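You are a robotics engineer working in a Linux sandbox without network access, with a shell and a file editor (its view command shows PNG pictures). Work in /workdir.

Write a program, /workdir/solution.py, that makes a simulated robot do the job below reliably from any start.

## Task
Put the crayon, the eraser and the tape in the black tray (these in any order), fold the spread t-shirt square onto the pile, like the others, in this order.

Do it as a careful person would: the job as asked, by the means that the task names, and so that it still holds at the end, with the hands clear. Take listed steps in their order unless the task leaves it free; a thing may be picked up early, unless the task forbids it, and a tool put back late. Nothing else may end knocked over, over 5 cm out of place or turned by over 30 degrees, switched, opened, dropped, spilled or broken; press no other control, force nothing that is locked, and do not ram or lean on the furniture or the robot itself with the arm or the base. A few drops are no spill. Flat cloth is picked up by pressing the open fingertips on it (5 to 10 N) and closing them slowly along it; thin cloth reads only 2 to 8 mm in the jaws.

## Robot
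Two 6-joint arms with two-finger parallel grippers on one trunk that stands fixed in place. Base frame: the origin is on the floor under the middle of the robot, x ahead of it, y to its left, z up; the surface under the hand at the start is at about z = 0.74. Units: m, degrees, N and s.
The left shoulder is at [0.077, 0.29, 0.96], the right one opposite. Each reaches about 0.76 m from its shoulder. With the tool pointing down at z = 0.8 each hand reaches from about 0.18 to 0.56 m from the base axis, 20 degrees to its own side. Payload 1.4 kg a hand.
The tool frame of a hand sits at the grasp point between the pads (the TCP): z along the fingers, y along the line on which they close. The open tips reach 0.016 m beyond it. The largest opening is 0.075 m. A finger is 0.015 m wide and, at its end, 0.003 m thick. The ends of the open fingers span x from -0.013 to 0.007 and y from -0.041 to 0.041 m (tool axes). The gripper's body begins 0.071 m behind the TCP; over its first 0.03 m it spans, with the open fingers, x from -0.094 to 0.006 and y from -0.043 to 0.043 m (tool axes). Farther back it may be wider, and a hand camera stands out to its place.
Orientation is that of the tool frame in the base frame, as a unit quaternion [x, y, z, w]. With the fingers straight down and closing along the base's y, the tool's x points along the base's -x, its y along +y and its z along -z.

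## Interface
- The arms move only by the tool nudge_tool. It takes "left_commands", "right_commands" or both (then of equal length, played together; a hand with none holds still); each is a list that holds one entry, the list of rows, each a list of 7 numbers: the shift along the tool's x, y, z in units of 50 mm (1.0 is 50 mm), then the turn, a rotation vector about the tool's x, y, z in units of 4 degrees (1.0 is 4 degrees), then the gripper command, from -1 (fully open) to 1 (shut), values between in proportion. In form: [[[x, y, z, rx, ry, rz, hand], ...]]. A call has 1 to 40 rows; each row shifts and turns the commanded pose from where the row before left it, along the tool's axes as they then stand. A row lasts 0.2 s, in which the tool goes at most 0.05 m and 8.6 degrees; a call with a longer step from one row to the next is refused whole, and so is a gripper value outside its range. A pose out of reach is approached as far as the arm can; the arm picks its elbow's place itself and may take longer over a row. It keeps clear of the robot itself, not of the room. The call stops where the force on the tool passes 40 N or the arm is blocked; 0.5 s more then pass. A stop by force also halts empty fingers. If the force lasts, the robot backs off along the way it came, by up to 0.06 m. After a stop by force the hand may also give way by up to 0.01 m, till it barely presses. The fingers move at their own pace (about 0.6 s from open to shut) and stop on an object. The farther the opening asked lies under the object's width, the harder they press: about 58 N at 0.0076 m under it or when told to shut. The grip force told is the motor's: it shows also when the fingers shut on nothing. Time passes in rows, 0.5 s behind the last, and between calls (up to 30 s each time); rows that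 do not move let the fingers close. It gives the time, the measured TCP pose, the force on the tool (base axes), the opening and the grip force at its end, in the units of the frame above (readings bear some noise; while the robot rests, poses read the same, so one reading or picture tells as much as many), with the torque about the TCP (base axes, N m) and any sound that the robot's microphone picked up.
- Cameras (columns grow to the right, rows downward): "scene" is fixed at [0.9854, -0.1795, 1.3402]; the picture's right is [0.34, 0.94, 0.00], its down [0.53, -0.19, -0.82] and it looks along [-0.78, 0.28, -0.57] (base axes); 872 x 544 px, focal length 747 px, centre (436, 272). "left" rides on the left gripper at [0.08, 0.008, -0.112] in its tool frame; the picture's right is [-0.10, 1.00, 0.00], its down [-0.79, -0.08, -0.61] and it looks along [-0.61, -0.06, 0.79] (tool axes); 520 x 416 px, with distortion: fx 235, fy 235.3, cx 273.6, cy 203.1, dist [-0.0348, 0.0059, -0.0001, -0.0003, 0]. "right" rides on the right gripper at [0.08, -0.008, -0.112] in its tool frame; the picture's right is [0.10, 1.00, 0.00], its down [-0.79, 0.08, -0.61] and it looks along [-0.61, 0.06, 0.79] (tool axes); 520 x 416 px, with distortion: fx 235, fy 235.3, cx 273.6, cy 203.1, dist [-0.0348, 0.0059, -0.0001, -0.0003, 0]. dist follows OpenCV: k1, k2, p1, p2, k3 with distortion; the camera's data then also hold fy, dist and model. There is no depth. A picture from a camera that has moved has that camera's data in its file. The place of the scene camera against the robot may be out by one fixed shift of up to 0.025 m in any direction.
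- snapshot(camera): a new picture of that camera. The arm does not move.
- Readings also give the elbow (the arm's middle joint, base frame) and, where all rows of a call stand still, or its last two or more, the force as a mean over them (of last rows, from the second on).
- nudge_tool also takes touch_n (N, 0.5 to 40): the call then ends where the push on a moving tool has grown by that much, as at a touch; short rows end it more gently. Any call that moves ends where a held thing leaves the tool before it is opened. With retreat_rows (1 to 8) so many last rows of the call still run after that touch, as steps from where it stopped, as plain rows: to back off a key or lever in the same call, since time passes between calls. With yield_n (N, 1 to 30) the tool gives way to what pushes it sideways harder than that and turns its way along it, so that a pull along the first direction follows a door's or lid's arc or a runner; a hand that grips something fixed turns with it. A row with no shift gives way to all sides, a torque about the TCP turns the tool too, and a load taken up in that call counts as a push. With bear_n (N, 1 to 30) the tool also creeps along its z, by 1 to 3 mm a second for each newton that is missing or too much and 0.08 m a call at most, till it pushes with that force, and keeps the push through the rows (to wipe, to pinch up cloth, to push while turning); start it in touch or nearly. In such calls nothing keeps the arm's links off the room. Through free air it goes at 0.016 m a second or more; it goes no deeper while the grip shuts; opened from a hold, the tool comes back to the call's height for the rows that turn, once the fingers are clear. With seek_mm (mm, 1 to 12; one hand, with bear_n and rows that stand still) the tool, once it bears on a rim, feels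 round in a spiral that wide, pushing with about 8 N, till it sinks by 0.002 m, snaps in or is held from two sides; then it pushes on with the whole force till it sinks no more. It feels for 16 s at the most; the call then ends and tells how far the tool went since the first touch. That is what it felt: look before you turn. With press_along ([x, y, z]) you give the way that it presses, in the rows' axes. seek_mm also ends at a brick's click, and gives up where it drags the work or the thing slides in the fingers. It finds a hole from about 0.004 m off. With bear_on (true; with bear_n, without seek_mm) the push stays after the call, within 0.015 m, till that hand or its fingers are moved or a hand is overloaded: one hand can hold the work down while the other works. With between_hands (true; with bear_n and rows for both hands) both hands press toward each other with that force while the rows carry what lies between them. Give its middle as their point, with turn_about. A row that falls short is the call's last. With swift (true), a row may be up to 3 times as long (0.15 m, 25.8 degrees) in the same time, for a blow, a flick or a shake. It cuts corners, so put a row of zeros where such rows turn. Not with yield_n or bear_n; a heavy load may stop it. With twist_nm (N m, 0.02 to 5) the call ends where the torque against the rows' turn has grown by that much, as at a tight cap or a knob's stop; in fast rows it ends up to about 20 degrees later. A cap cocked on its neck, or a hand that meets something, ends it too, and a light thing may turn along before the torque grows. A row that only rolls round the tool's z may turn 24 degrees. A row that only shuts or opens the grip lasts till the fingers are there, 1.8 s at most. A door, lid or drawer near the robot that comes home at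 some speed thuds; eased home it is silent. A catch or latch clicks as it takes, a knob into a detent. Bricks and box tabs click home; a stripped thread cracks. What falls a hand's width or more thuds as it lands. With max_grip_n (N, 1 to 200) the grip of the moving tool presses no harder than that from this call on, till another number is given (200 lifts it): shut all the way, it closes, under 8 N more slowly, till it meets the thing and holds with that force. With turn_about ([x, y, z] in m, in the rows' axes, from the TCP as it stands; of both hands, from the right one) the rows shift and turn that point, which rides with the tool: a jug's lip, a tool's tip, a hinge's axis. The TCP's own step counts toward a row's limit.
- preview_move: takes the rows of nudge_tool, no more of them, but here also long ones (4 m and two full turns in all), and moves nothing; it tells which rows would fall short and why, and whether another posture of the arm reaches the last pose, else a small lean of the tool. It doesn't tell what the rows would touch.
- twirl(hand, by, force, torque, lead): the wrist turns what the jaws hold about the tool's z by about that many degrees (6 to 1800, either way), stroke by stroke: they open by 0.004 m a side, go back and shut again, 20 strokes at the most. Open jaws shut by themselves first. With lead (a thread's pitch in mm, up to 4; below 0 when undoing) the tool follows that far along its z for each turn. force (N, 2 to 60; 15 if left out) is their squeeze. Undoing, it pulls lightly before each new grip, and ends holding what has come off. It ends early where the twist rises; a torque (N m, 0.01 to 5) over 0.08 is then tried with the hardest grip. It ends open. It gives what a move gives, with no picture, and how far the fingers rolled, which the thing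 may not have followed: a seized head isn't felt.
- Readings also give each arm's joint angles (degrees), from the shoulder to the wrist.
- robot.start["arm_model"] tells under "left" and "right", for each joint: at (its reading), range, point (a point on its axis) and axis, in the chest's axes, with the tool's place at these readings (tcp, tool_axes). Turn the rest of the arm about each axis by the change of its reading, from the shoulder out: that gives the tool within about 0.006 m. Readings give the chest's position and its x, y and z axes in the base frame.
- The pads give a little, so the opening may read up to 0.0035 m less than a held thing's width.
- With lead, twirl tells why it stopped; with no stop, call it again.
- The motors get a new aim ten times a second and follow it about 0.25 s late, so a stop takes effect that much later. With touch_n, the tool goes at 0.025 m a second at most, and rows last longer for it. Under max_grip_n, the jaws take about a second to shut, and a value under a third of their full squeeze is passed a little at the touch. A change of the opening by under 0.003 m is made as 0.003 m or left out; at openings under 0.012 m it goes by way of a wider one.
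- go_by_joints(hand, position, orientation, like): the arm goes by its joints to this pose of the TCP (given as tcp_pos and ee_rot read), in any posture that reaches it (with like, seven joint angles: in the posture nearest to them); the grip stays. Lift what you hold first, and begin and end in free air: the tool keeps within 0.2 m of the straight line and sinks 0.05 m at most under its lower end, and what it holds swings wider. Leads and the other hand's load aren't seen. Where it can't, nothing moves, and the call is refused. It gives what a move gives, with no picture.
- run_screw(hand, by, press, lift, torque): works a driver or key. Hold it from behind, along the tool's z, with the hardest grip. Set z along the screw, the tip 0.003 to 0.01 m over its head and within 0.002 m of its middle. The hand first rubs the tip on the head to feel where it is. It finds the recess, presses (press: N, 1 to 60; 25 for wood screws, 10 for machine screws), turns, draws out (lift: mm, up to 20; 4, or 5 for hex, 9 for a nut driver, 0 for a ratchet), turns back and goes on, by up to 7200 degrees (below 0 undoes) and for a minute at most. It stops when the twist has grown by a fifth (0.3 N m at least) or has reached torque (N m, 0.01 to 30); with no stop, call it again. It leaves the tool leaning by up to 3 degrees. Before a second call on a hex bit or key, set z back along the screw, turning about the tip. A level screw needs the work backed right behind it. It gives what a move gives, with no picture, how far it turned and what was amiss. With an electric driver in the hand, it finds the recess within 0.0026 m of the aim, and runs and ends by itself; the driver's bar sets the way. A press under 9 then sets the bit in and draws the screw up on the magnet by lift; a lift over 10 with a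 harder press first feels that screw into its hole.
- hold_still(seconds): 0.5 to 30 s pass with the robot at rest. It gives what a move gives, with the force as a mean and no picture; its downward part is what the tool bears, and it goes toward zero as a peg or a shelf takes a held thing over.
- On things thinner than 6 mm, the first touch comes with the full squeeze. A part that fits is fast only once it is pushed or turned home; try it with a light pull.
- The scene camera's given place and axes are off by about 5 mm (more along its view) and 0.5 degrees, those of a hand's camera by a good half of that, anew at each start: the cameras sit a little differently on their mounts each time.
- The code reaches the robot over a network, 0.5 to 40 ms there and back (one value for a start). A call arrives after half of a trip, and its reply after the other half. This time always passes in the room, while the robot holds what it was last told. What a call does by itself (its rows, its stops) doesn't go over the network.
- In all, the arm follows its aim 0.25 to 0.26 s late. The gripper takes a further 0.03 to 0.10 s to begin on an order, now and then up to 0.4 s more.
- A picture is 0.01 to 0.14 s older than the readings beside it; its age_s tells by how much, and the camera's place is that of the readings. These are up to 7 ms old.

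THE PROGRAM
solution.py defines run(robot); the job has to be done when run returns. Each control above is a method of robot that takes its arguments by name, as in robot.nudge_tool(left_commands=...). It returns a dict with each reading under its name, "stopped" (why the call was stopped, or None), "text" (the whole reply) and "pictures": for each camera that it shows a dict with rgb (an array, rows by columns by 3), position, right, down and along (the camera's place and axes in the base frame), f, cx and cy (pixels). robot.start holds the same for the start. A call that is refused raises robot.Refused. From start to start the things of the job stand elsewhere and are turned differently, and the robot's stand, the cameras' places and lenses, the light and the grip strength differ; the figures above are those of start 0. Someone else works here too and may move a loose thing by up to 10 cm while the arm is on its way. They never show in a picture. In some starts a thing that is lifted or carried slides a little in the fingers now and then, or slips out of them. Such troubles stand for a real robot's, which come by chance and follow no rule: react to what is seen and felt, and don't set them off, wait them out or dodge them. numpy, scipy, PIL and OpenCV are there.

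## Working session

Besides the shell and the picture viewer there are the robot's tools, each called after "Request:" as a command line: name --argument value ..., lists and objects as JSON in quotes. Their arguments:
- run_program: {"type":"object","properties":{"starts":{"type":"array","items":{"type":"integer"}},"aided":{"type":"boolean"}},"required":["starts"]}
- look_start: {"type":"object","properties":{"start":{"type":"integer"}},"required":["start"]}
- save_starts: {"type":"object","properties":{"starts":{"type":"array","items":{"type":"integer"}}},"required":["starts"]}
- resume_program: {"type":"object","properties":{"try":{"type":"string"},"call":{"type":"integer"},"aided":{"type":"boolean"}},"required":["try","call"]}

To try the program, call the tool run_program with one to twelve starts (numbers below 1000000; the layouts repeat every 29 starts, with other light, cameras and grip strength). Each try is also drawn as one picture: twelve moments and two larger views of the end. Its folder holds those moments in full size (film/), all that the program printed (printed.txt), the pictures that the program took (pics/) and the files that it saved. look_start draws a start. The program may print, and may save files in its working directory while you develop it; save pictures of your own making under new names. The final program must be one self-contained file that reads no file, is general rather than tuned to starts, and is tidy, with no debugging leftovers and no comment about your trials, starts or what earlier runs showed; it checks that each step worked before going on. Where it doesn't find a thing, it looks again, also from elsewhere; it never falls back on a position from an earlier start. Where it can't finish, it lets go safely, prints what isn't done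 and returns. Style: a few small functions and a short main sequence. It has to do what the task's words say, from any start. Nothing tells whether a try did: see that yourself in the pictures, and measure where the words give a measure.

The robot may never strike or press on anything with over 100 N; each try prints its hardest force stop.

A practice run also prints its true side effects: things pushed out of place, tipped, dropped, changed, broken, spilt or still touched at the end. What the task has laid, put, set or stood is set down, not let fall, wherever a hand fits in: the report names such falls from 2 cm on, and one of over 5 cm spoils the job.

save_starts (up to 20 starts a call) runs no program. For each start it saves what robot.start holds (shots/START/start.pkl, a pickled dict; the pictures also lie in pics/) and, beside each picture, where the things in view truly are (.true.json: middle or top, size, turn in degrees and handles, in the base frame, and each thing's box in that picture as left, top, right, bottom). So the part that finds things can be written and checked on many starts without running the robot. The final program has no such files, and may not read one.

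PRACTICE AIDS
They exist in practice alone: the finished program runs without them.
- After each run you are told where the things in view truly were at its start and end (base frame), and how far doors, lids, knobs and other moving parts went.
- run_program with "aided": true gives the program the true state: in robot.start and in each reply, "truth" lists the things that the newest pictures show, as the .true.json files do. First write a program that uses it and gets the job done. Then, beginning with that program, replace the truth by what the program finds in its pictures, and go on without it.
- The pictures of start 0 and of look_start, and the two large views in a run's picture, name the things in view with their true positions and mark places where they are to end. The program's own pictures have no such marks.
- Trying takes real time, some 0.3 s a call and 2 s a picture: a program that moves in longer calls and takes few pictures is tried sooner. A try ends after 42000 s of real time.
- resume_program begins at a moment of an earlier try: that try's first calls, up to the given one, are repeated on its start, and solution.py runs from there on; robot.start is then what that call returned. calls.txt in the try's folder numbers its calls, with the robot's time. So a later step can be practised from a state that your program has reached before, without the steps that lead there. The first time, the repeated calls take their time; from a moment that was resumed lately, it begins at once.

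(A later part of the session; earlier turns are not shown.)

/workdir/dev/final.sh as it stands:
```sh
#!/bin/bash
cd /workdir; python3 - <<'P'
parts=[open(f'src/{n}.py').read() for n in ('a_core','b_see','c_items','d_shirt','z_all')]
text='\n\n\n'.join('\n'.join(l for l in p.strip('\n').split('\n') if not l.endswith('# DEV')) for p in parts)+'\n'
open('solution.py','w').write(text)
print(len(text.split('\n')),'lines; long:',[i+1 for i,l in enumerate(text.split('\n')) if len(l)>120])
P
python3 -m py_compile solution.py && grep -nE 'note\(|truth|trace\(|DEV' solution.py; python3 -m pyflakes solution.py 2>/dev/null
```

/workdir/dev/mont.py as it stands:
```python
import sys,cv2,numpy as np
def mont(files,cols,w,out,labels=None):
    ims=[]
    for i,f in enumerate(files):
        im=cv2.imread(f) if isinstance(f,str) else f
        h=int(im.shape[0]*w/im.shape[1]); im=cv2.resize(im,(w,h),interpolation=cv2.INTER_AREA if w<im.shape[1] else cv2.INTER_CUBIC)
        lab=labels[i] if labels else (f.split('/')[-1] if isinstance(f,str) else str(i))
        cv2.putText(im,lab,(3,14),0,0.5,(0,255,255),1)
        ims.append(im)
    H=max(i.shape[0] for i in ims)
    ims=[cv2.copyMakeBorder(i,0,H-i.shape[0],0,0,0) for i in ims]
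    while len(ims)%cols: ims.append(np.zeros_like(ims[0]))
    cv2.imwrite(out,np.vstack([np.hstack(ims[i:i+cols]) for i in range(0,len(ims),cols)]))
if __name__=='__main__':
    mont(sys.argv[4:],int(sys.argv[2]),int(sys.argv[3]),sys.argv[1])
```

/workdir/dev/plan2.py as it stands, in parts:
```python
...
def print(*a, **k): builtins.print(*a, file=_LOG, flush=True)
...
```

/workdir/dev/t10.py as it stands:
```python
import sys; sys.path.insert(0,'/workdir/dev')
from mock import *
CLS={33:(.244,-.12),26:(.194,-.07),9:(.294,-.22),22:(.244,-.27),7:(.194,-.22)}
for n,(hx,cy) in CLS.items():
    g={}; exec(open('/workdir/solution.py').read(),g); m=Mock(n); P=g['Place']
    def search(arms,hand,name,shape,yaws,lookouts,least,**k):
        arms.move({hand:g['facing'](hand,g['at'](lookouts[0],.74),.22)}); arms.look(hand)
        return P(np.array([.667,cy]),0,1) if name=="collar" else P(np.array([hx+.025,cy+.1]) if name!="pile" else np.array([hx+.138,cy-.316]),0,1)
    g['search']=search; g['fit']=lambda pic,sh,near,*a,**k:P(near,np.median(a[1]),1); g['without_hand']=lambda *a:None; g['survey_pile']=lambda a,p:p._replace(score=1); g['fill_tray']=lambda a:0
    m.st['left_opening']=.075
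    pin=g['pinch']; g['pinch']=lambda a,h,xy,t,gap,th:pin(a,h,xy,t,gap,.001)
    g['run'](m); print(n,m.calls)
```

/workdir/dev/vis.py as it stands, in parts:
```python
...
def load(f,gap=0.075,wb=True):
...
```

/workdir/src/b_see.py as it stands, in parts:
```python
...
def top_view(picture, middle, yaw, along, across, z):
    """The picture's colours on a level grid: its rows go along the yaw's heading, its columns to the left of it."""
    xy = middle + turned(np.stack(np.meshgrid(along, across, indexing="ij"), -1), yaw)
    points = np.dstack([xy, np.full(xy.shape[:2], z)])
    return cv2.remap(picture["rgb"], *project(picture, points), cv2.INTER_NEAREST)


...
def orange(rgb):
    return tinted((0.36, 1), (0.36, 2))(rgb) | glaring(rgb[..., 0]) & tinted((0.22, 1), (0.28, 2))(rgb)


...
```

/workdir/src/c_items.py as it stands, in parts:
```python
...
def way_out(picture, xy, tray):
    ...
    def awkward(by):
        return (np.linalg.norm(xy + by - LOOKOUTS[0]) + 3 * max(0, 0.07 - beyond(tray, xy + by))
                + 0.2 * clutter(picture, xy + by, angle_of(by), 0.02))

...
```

View /workdir/runs/036_start3/film.png

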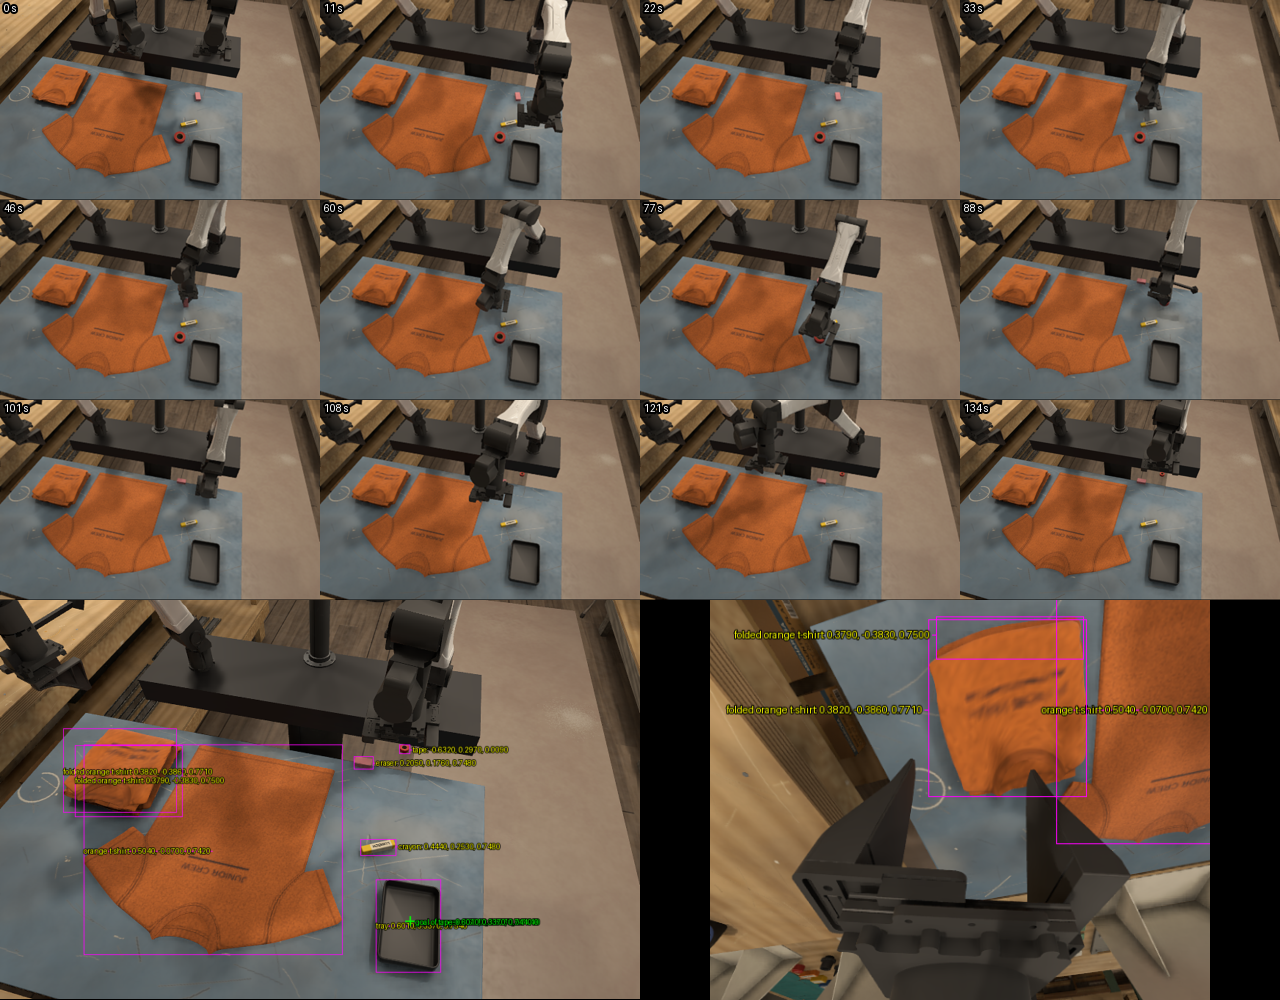

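```bash
cd /workdir && sed -i 's/+ 3 \* max(0, 0.07 - beyond(tray, xy + by))/+ 2 * max(0, 0.07 - beyond(tray, xy + by))/' src/c_items.py && grep -n "2 \* max" src/c_items.py; ls runs/034_start167/film runs/034_start167/pics/*.png | tr '\n' ' '; python3 dev/mont.py dev/m1.png 4 380 $(ls runs/034_start167/pics/*.png | tail -8) $(ls runs/034_start152/pics/*.png | tail -8)
```

```text
89:        return (np.linalg.norm(xy + by - LOOKOUTS[0]) + 2 * max(0, 0.07 - beyond(tray, xy + by))
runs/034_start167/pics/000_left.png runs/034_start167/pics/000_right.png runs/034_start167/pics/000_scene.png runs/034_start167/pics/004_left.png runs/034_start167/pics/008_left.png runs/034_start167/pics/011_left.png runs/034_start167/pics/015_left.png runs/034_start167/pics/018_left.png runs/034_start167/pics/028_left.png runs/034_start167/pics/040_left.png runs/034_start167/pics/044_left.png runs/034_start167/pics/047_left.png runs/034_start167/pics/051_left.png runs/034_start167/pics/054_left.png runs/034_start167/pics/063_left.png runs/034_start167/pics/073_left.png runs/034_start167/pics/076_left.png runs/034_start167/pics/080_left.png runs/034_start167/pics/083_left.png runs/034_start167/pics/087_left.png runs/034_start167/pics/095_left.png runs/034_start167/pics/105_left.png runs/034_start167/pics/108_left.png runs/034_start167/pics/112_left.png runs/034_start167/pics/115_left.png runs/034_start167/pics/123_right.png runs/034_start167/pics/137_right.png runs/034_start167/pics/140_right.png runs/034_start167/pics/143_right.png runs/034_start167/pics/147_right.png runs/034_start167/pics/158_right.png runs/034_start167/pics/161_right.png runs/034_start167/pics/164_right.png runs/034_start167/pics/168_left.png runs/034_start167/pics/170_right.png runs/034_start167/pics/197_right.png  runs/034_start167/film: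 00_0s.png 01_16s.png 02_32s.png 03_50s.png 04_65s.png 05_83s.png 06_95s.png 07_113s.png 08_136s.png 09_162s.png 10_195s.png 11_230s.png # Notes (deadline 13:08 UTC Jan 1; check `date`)
```

View /workdir/dev/m1.png

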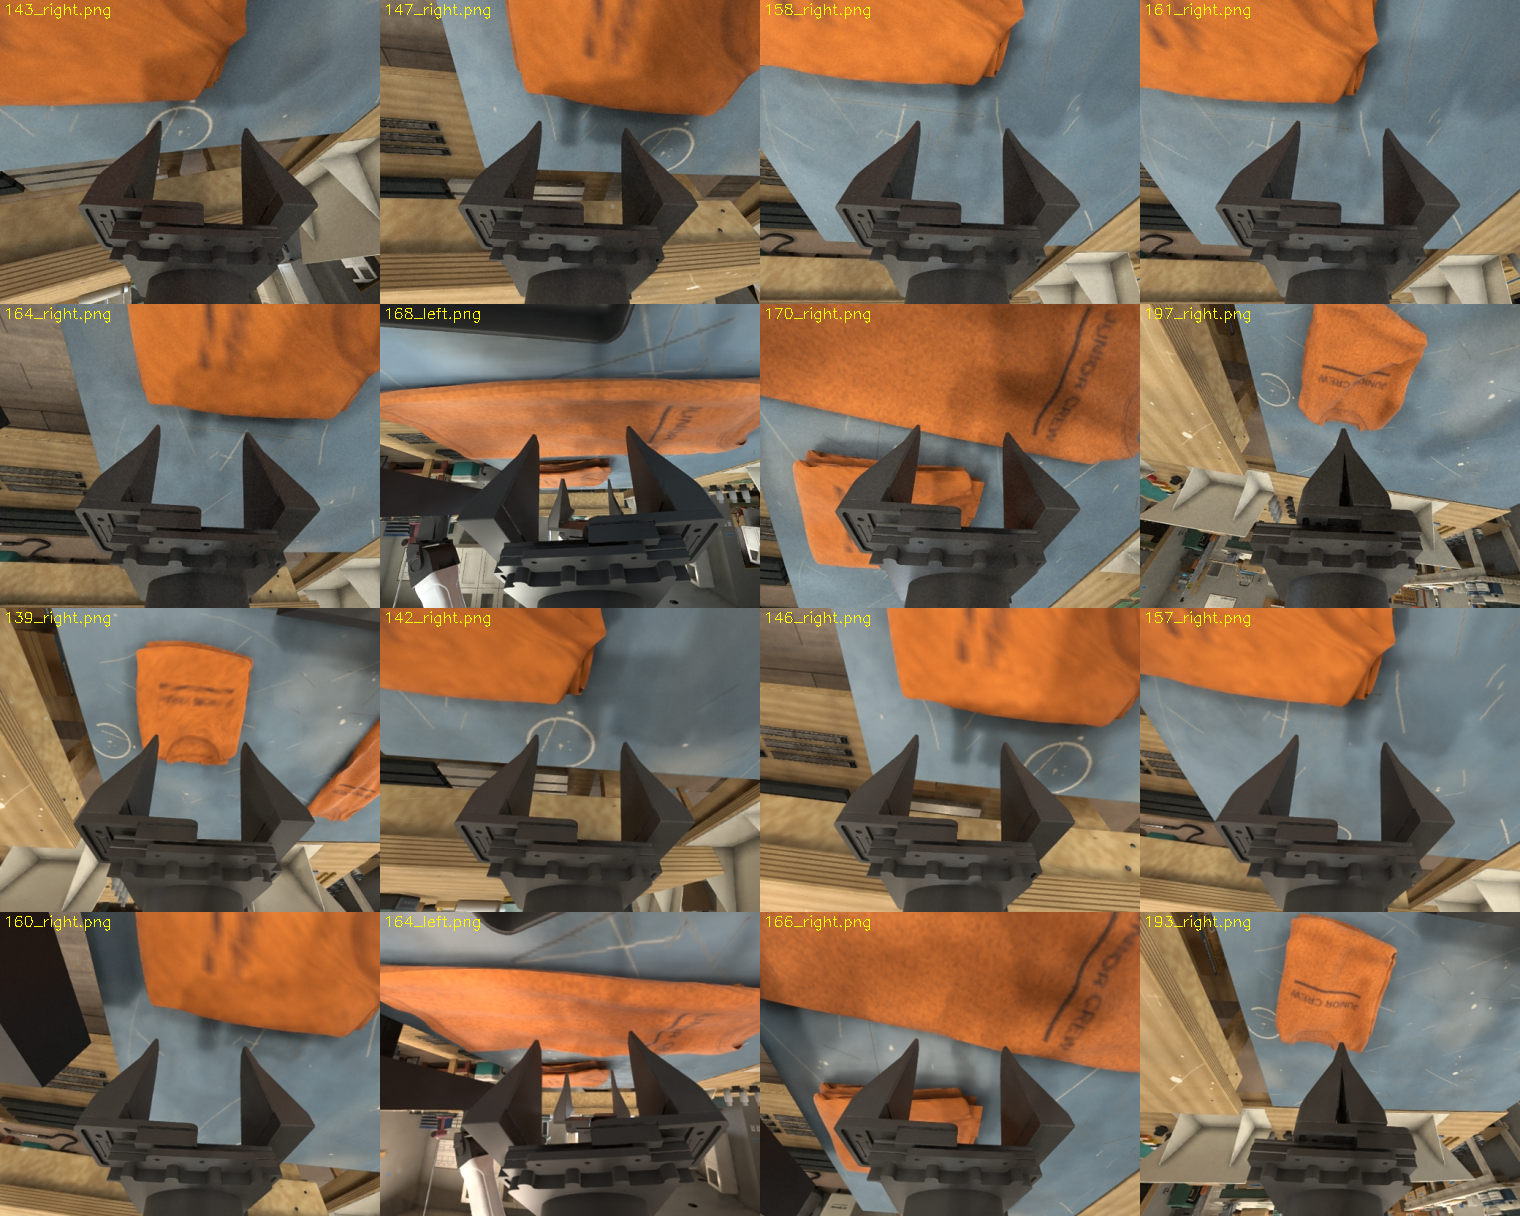

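```bash
cd /workdir && ls runs/034_start152/film; python3 dev/mont.py dev/m1.png 3 520 $(ls runs/034_start167/film/*.png | tail -3) $(ls runs/034_start152/film/*.png | tail -3); tail -34 runs/034_start167/calls.txt | tr '\n' ';'; echo;  tail -34 runs/034_start152/calls.txt | tr '\n' ';'; cat dev/rel.py dev/more.py
```

```text
00_0s.png
01_15s.png
02_31s.png
03_43s.png
04_60s.png
05_77s.png
06_95s.png
07_116s.png
08_142s.png
09_159s.png
10_189s.png
11_225s.png
135 167.7 s snapshot;136 169.2 s nudge_tool;137 170.2 s hold_still;138 170.3 s snapshot;139 173.8 s nudge_tool;140 174.9 s hold_still;141 174.9 s snapshot;142 176.0 s hold_still;143 176.0 s snapshot;144 177.5 s nudge_tool;145 180.6 s nudge_tool;146 182.1 s nudge_tool;147 185.0 s nudge_tool;148 186.2 s nudge_tool;149 187.5 s nudge_tool;150 190.8 s nudge_tool;151 193.4 s nudge_tool;152 195.5 s nudge_tool;153 199.2 s nudge_tool;154 199.9 s nudge_tool;155 200.9 s nudge_tool;156 202.0 s nudge_tool;157 205.3 s nudge_tool;158 210.3 s nudge_tool;159 211.8 s nudge_tool;160 214.4 s nudge_tool;161 215.5 s nudge_tool;162 219.8 s nudge_tool;163 223.8 s nudge_tool;164 225.4 s nudge_tool;165 226.4 s hold_still;166 226.4 s snapshot;167 228.0 s nudge_tool;168 229.9 s nudge_tool;
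132 162.5 s snapshot;133 163.9 s nudge_tool;134 164.9 s hold_still;135 164.9 s snapshot;136 168.6 s nudge_tool;137 169.6 s hold_still;138 169.6 s snapshot;139 170.6 s hold_still;140 170.6 s snapshot;141 172.2 s nudge_tool;142 175.3 s nudge_tool;143 176.4 s nudge_tool;144 177.7 s nudge_tool;145 181.2 s nudge_tool;146 182.8 s nudge_tool;147 186.4 s nudge_tool;148 189.0 s nudge_tool;149 191.7 s nudge_tool;150 195.4 s nudge_tool;151 196.1 s nudge_tool;152 197.1 s nudge_tool;153 198.2 s nudge_tool;154 201.1 s nudge_tool;155 206.2 s nudge_tool;156 207.7 s nudge_tool;157 210.4 s nudge_tool;158 211.3 s nudge_tool;159 215.3 s nudge_tool;160 219.2 s nudge_tool;161 220.9 s nudge_tool;162 221.9 s hold_still;163 221.9 s snapshot;164 223.5 s nudge_tool;165 225.2 s nudge_tool;import numpy as np,sys
# start: shirt middle, own corners, neck, pile xy, pile yaw (copied from the replies)
D={
116:([.327,-.473],[[.428,-.394],[.413,-.518],[.395,-.461],[.412,-.479]],[.454,-.478],[.333,-.478],-88),
117:([.32,-.493],[[.427,-.427],[.422,-.527],[.372,-.49],[.389,-.522]],[.441,-.51],[.337,-.49],-95),
118:([.377,-.5],[[.457,-.462],[.467,-.536],[.419,-.487],[.456,-.517]],[.511,-.509],[.386,-.486],-87),
119:([.38,-.395],[[.48,-.308],[.474,-.438],[.445,-.393],[.473,-.403]],[.501,-.405],[.378,-.396],-90),
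120:([.383,-.439],[[.498,-.375],[.468,-.452],[.452,-.429],[.456,-.466]],[.499,-.457],[.39,-.439],-94),
122:([.332,-.482],[[.445,-.445],[.41,-.533],[.397,-.493],[.436,-.471]],[.454,-.508],[.333,-.485],-93),
123:([.306,-.537],[[.421,-.455],[.389,-.589],[.352,-.547],[.379,-.576]],[.423,-.567],[.308,-.547],-102),
124:([.431,-.479],[[.535,-.44],[.515,-.517],[.496,-.47],[.52,-.478]],[.555,-.487],[.439,-.482],-92),
125:([.428,-.53],[[.538,-.505],[.495,-.6],[.48,-.533],[.499,-.568]],[.558,-.525],[.44,-.534],-92),
126:([.423,-.497],[[.531,-.441],[.5,-.538],[.484,-.489],[.502,-.509]],[.55,-.491],[.423,-.49],-90),
127:([.313,-.416],[[.422,-.349],[.395,-.44],[.375,-.401],[.385,-.458]],[.435,-.431],[.335,-.429],-93),
128:([.365,-.584],[[.488,-.556],[.424,-.654],[.404,-.613],[.428,-.636]],[.489,-.622],[.379,-.586],-103),
129:([.311,-.52],[[.423,-.466],[.391,-.604],[.345,-.544],[.387,-.549]],[.439,-.531],[.331,-.53],-98),
130:([.359,-.427],[[.471,-.396],[.447,-.461],[.418,-.42],[.407,-.476]],[.481,-.424],[.38,-.43],-92),
131:([.326,-.401],[[.429,-.34],[.411,-.457],[.407,-.436],[.407,-.432]],[.454,-.397],[.332,-.395],-92),
132:([.377,-.524],[[.489,-.492],[.465,-.558],[.434,-.505],[.446,-.588]],[.499,-.546],[.389,-.531],-93),
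133:([.289,-.54],[[.389,-.491],[.365,-.587],[.341,-.517],[.369,-.579]],[.413,-.57],[.315,-.545],-105),
134:([.429,-.487],[[.525,-.468],[.515,-.544],[.479,-.438],[.517,-.518]],[.557,-.502],[.436,-.489],-93),
135:([.368,-.437],[[.456,-.394],[.468,-.466],[.428,-.433],[.441,-.454]],[.498,-.432],[.38,-.436],-86),
136:([.327,-.425],[[.445,-.341],[.399,-.445],[.379,-.401],[.396,-.466]],[.454,-.432],[.341,-.423],-91),
137:([.362,-.471],[[.468,-.423],[.453,-.503],[.398,-.474],[.425,-.518]],[.486,-.468],[.39,-.477],-93),
138:([.359,-.577],[[.442,-.565],[.431,-.632],[.411,-.548],[.422,-.633]],[.484,-.605],[.376,-.578],-97),
139:([.32,-.495],[[.426,-.445],[.406,-.553],[.366,-.47],[.381,-.55]],[.45,-.497],[.332,-.488],-89),
}
exec(open('/workdir/dev/more.py').read())
for lo,hi in eval(sys.argv[1]):
    R=[]
    for s,(m,o,n,p,y) in D.items():
        if not lo<=s<=hi: continue
        a=np.radians(y+90); M=np.array([[np.cos(a),-np.sin(a)],[np.sin(a),np.cos(a)]]); r=lambda q:((np.array(q)-p)@M*1000).round().astype(int)
        print(s,'pile x %.3f yaw %3d'%(p[0],y+90),'mid',r(m),'neck',r(n),'own',r(o).tolist()); R.append(np.r_[r(m),r(n),r(o).ravel()])
    print('mean',np.mean(R,0).round(),'\nsd  ',np.std(R,0).round())
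```

View /workdir/dev/m1.png

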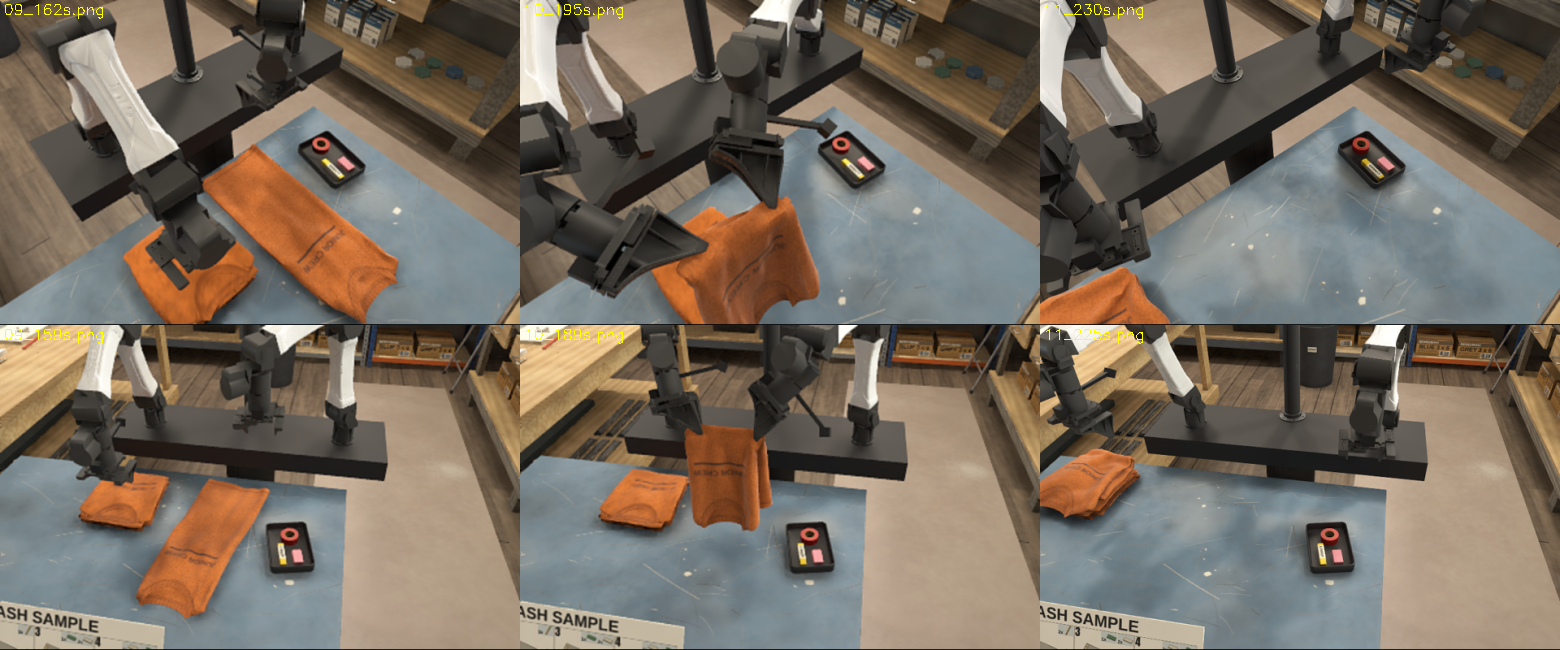

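```bash
cd /workdir && dev/final.sh && cp solution.py dev/final_037.py && cp -r src dev/src_037 && diff dev/final_034.py solution.py
```

```text
822 lines; long: []
```

```bash
cd /workdir && cp solution.py dev/final_037.py; cp -r src dev/src_037; diff dev/final_034.py solution.py; timeout 500 python3 dev/t10.py 2>&1 | tail -8
```

```text
129a130,131
>         self.gains = dict.fromkeys(BOTH, 1)
>         self.gains = {hand: white_balance(self.look(hand)) for hand in BOTH}
142c144
<         """A smoothed picture from the hand's camera, black where the hand hides the view."""
---
>         """A smoothed and colour-balanced picture from the hand's camera, black where the hand hides the view."""
145c147
<         return without_hand(picture, *self.pose(hand), self.opening(hand))
---
>         return without_hand(balanced(picture, self.gains[hand]), *self.pose(hand), self.opening(hand))
209a212
> TABLE_TINT = np.array([0.91, 1.0, 1.02])      # the table's red, green and blue over its green, in neutral light
226c229
<     rgb = np.maximum(cv2.GaussianBlur(picture["rgb"], (0, 0), 0.8), 1)
---
>     rgb = picture["rgb"].copy()
262a266,278
> def white_balance(picture):
>     """The gains for red, green and blue that take the light's and the camera's cast off the table."""
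>     axis = np.arange(-0.28, 0.28, 0.005)
>     rgb = top_view(picture, np.array([0.45, 0]), 0, axis, 1.5 * axis, TABLE).reshape(-1, 3)
>     table = rgb[tinted((-1, 0.25), (-1, 0.3))(rgb) & (rgb.min(1) > 30) & ~glaring(rgb.max(1))]
>     return TABLE_TINT / np.median(table / table[:, 1:2], axis=0) if len(table) > 200 else 1
> 
> 
> def balanced(picture, gains):
>     rgb = cv2.GaussianBlur(picture["rgb"], (0, 0), 0.8)
>     return dict(picture, rgb=np.where(glaring(rgb), rgb, np.clip(rgb * gains, 1, 255).round()).astype("u1"))
> 
> 
320c336
< Grasp = namedtuple("Grasp", "yaw pitch back")
---
> Grasp = namedtuple("Grasp", "yaw pitch back width direct")
379,380c395,399
<     """The most upright grasp, close to the one aimed at, that also reaches the thing's slot in the tray, or None."""
<     slot, slot_yaw = slot_in(tray, item)
---
>     """The most upright grasp close to the one aimed at, or None. A direct one, which reaches the tray too, is best."""
>     def reaches(xy, deg):
>         return all(reachable("left", at(xy - (back - 0.004) * heading(deg), z), tool(deg, pitch))[0]
>                    for z in (TABLE + 0.008, CARRY))
> 
383,386c402,406
<     for yaw in place.yaw + np.arange(0, 360, 15 if len(item.yaws) == 1 else 180):
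<         cost = abs(wrapped(yaw - wanted)) / 6 + 100 * clutter(picture, place.xy, yaw, item.width + 0.02)
<         for back in {0, max(0, (item.length - item.width) / 2 - 0.004)}:
<             if not clear_of_wall(tray, place.xy - back * heading(yaw), yaw, item.width + 0.024):
---
>     for turn in range(0, 360, 15 if len(item.yaws) == 1 else 90):
>         yaw, width = place.yaw + turn, item.length if turn % 180 else item.width
>         cost = abs(wrapped(yaw - wanted)) / 6 + 100 * clutter(picture, place.xy, yaw, width + 0.02)
>         for back in {0, max(0, (item.length - width) / 2 - 0.004)}:
>             if width + 0.024 > OPEN or not clear_of_wall(tray, place.xy - back * heading(yaw), yaw, width + 0.024):
388c408
<             for pitch in sorted(range(-30, 44, 2), key=abs):
---
>             for pitch in range(-30, 44, 2):
390,395c410,431
<                 if place.xy[0] + outline[:, 0].min() > BEAM + 0.02 and all(
<                         reachable("left", at(xy - (back - 0.004) * heading(deg), z), tool(deg, pitch))[0]
<                         for xy, deg in ((place.xy, yaw), (slot, slot_yaw)) for z in (TABLE + 0.008, CARRY)):
<                     plans.append((cost + abs(pitch) + 3 * max(0, pitch - 30) + 600 * back, Grasp(yaw, pitch, back)))
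<                     break
<     return min(plans)[1] if plans else None
---
>                 if place.xy[0] + outline[:, 0].min() > BEAM + 0.02 and reaches(place.xy, yaw):
>                     direct = width == item.width and reaches(*slot_in(tray, item))
>                     plans.append((not direct, cost + abs(pitch) + 3 * max(0, pitch - 30) + 600 * back,
>                                   Grasp(yaw, pitch, back, width, direct)))
>     return min(plans)[-1] if plans else None
> 
> 
> def way_out(picture, xy, tray):
>     """A short shift onto bare table, away from the tray and towards the middle of the arm's reach."""
>     def awkward(by):
>         return (np.linalg.norm(xy + by - LOOKOUTS[0]) + 2 * max(0, 0.07 - beyond(tray, xy + by))
>                 + 0.2 * clutter(picture, xy + by, angle_of(by), 0.02))
> 
>     return min((0.07 * heading(deg) for deg in range(0, 360, 15)), key=awkward)
> 
> 
> def drag(arms, by, gap):
>     """Shifts what the jaws hold just above the table and lets go of it there."""
>     arms.move({"left": (arms.tip("left") + at(by, 0.004), arms.aim["left"][1])}, step=0.015)
>     arms.lower("left", TABLE + 0.009)
>     arms.jaws(["left"], gap)
>     arms.shift(["left"], 0.06 * UP)
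408,411c444
<     arms.move({"left": (at(xy - 0.1 * heading(yaw), arms.tip("left")[2] + 0.004), turn)}, step=0.015)
<     arms.lower("left", TABLE + 0.009)
<     arms.jaws(["left"], gap)
<     arms.shift(["left"], 0.06 * UP)
---
>     drag(arms, -0.1 * heading(yaw), gap)
425c458
< def free(arms, item, xy, tray):
---
> def free(arms, picture, item, xy, tray):
427,429d459
<     def awkward(goal):
<         return np.linalg.norm(goal - LOOKOUTS[0]) + 3 * max(0, 0.07 - beyond(tray, goal))
< 
435c465
<         rake(arms, xy, min((xy + 0.07 * heading(deg) for deg in range(0, 360, 15)), key=awkward) - xy)
---
>         rake(arms, xy, way_out(picture, xy, tray))
444c474
<     gap, grasp, from_above = min(OPEN, item.width + 0.024), None, None
---
>     grasp = from_above = None
455c485
<             return free(arms, item, from_above.xy, tray)
---
>             return free(arms, picture, item, from_above.xy, tray)
459a490
>     gap = grasp.width + 0.024
463c494
<         return free(arms, item, from_above.xy, tray)
---
>         return free(arms, picture, item, from_above.xy, tray)
465c496,498
<     gripped = item.shape.height - 0.004 < arms.opening("left") < item.width + 0.007
---
>     gripped = item.shape.height - 0.004 < arms.opening("left") < grasp.width + 0.007
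>     if gripped and not grasp.direct:
>         return drag(arms, way_out(picture, place.xy, tray), gap)
  File "/workdir/dev/t10.py", line 12, in <module>
    g['run'](m); print(n,m.calls)
    ~~~~~~~~^^^
  File "<string>", line 811, in run
  File "<string>", line 131, in __init__
  File "<string>", line 269, in white_balance
  File "<string>", line 244, in top_view
TypeError: 'NoneType' object is not subscriptable
```

```bash
cd /workdir && sed -i "s/g\['run'\](m)/g['white_balance']=lambda p:1; g['run'](m)/" dev/t10.py && timeout 500 python3 dev/t10.py 2>&1 | tail -5
cat > dev/t44.py <<'E'
exec(open('/workdir/dev/vis.py').read())
R=[]
for d in sorted(glob.glob('runs/034_*')+glob.glob('runs/026_*')):
    for f in sorted(glob.glob(d+'/pics/*_right.png'))+sorted(glob.glob(d+'/pics/*_left.png'))[-3:]:
        a,b=load(f,wb=False),load(f)
        g=np.arange(-.3,.3,.003); c=a['position'][:2]
        A,B=(orange(top_view(p,c,0,g,g,.76)) for p in (a,b))
        if A.sum()>500: R.append(((A&~B).sum()/A.sum(),(B&~A).sum()/A.sum(),f))
print(len(R)); print('lost',[(round(r[0],3),r[2][5:]) for r in sorted(R,key=lambda r:-r[0])[:5]]); print('gained',[(round(r[1],3),r[2][5:]) for r in sorted(R,key=lambda r:-r[1])[:5]])
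E
python3 dev/t44.py
```

```text
33 44
26 44
9 44
22 44
7 44
253
lost [(np.float64(0.102), '034_start154/pics/140_right.png'), (np.float64(0.1), '034_start154/pics/137_right.png'), (np.float64(0.097), '034_start154/pics/144_right.png'), (np.float64(0.072), '026_start151/pics/167_right.png'), (np.float64(0.066), '034_start154/pics/188_right.png')]
gained [(np.float64(0.301), '026_start150/pics/170_left.png'), (np.float64(0.23), '034_start154/pics/161_left.png'), (np.float64(0.147), '026_start151/pics/191_left.png'), (np.float64(0.146), '026_start140/pics/176_left.png'), (np.float64(0.128), '026_start162/pics/171_left.png')]
```

```bash
cd /workdir && cat > dev/t45.py <<'E'
exec(open('/workdir/dev/vis.py').read())
ims=[];lab=[]
for f in ['034_start154/pics/140_right.png','034_start154/pics/137_right.png','034_start154/pics/144_right.png','026_start151/pics/167_right.png','034_start154/pics/188_right.png','026_start150/pics/170_left.png']:
    f='runs/'+f; a,b=load(f,wb=False),load(f); A,B=orange(a['rgb']),orange(b['rgb'])
    im=b['rgb'][...,::-1].copy(); im[A&~B]=(255,0,0); im[B&~A]=(0,255,0); ims.append(im); lab.append(f[5:])
    l=np.log(a['rgb'][A]+3.); l2=np.log(b['rgb'][A]+3.); print(f,np.percentile(l[:,0]-l[:,1],[5,50,95]).round(2),np.percentile(l[:,1]-l[:,2],[5,50,95]).round(2),np.percentile(l2[:,0]-l2[:,1],[5,50,95]).round(2),np.percentile(l2[:,1]-l2[:,2],[5,50,95]).round(2))
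mont(ims,3,520,'dev/m1.png',lab)
E
python3 dev/t45.py
```

```text
runs/034_start154/pics/140_right.png [0.64 0.67 0.69] [0.68 0.83 0.87] [0.57 0.6  0.62] [0.66 0.81 0.85]
runs/034_start154/pics/137_right.png [0.39 0.66 0.69] [0.47 0.78 0.87] [0.33 0.59 0.62] [0.46 0.76 0.84]
runs/034_start154/pics/144_right.png [0.61 0.67 0.7 ] [0.59 0.82 0.88] [0.54 0.6  0.63] [0.57 0.79 0.85]
runs/026_start151/pics/167_right.png [0.41 0.64 0.67] [0.47 0.79 0.87] [0.35 0.59 0.61] [0.45 0.76 0.85]
runs/034_start154/pics/188_right.png [0.41 0.64 0.66] [0.46 0.69 0.75] [0.34 0.56 0.59] [0.44 0.67 0.73]
runs/026_start150/pics/170_left.png [0.46 0.53 0.57] [0.37 0.49 0.61] [0.51 0.59 0.63] [0.46 0.58 0.7 ]
```

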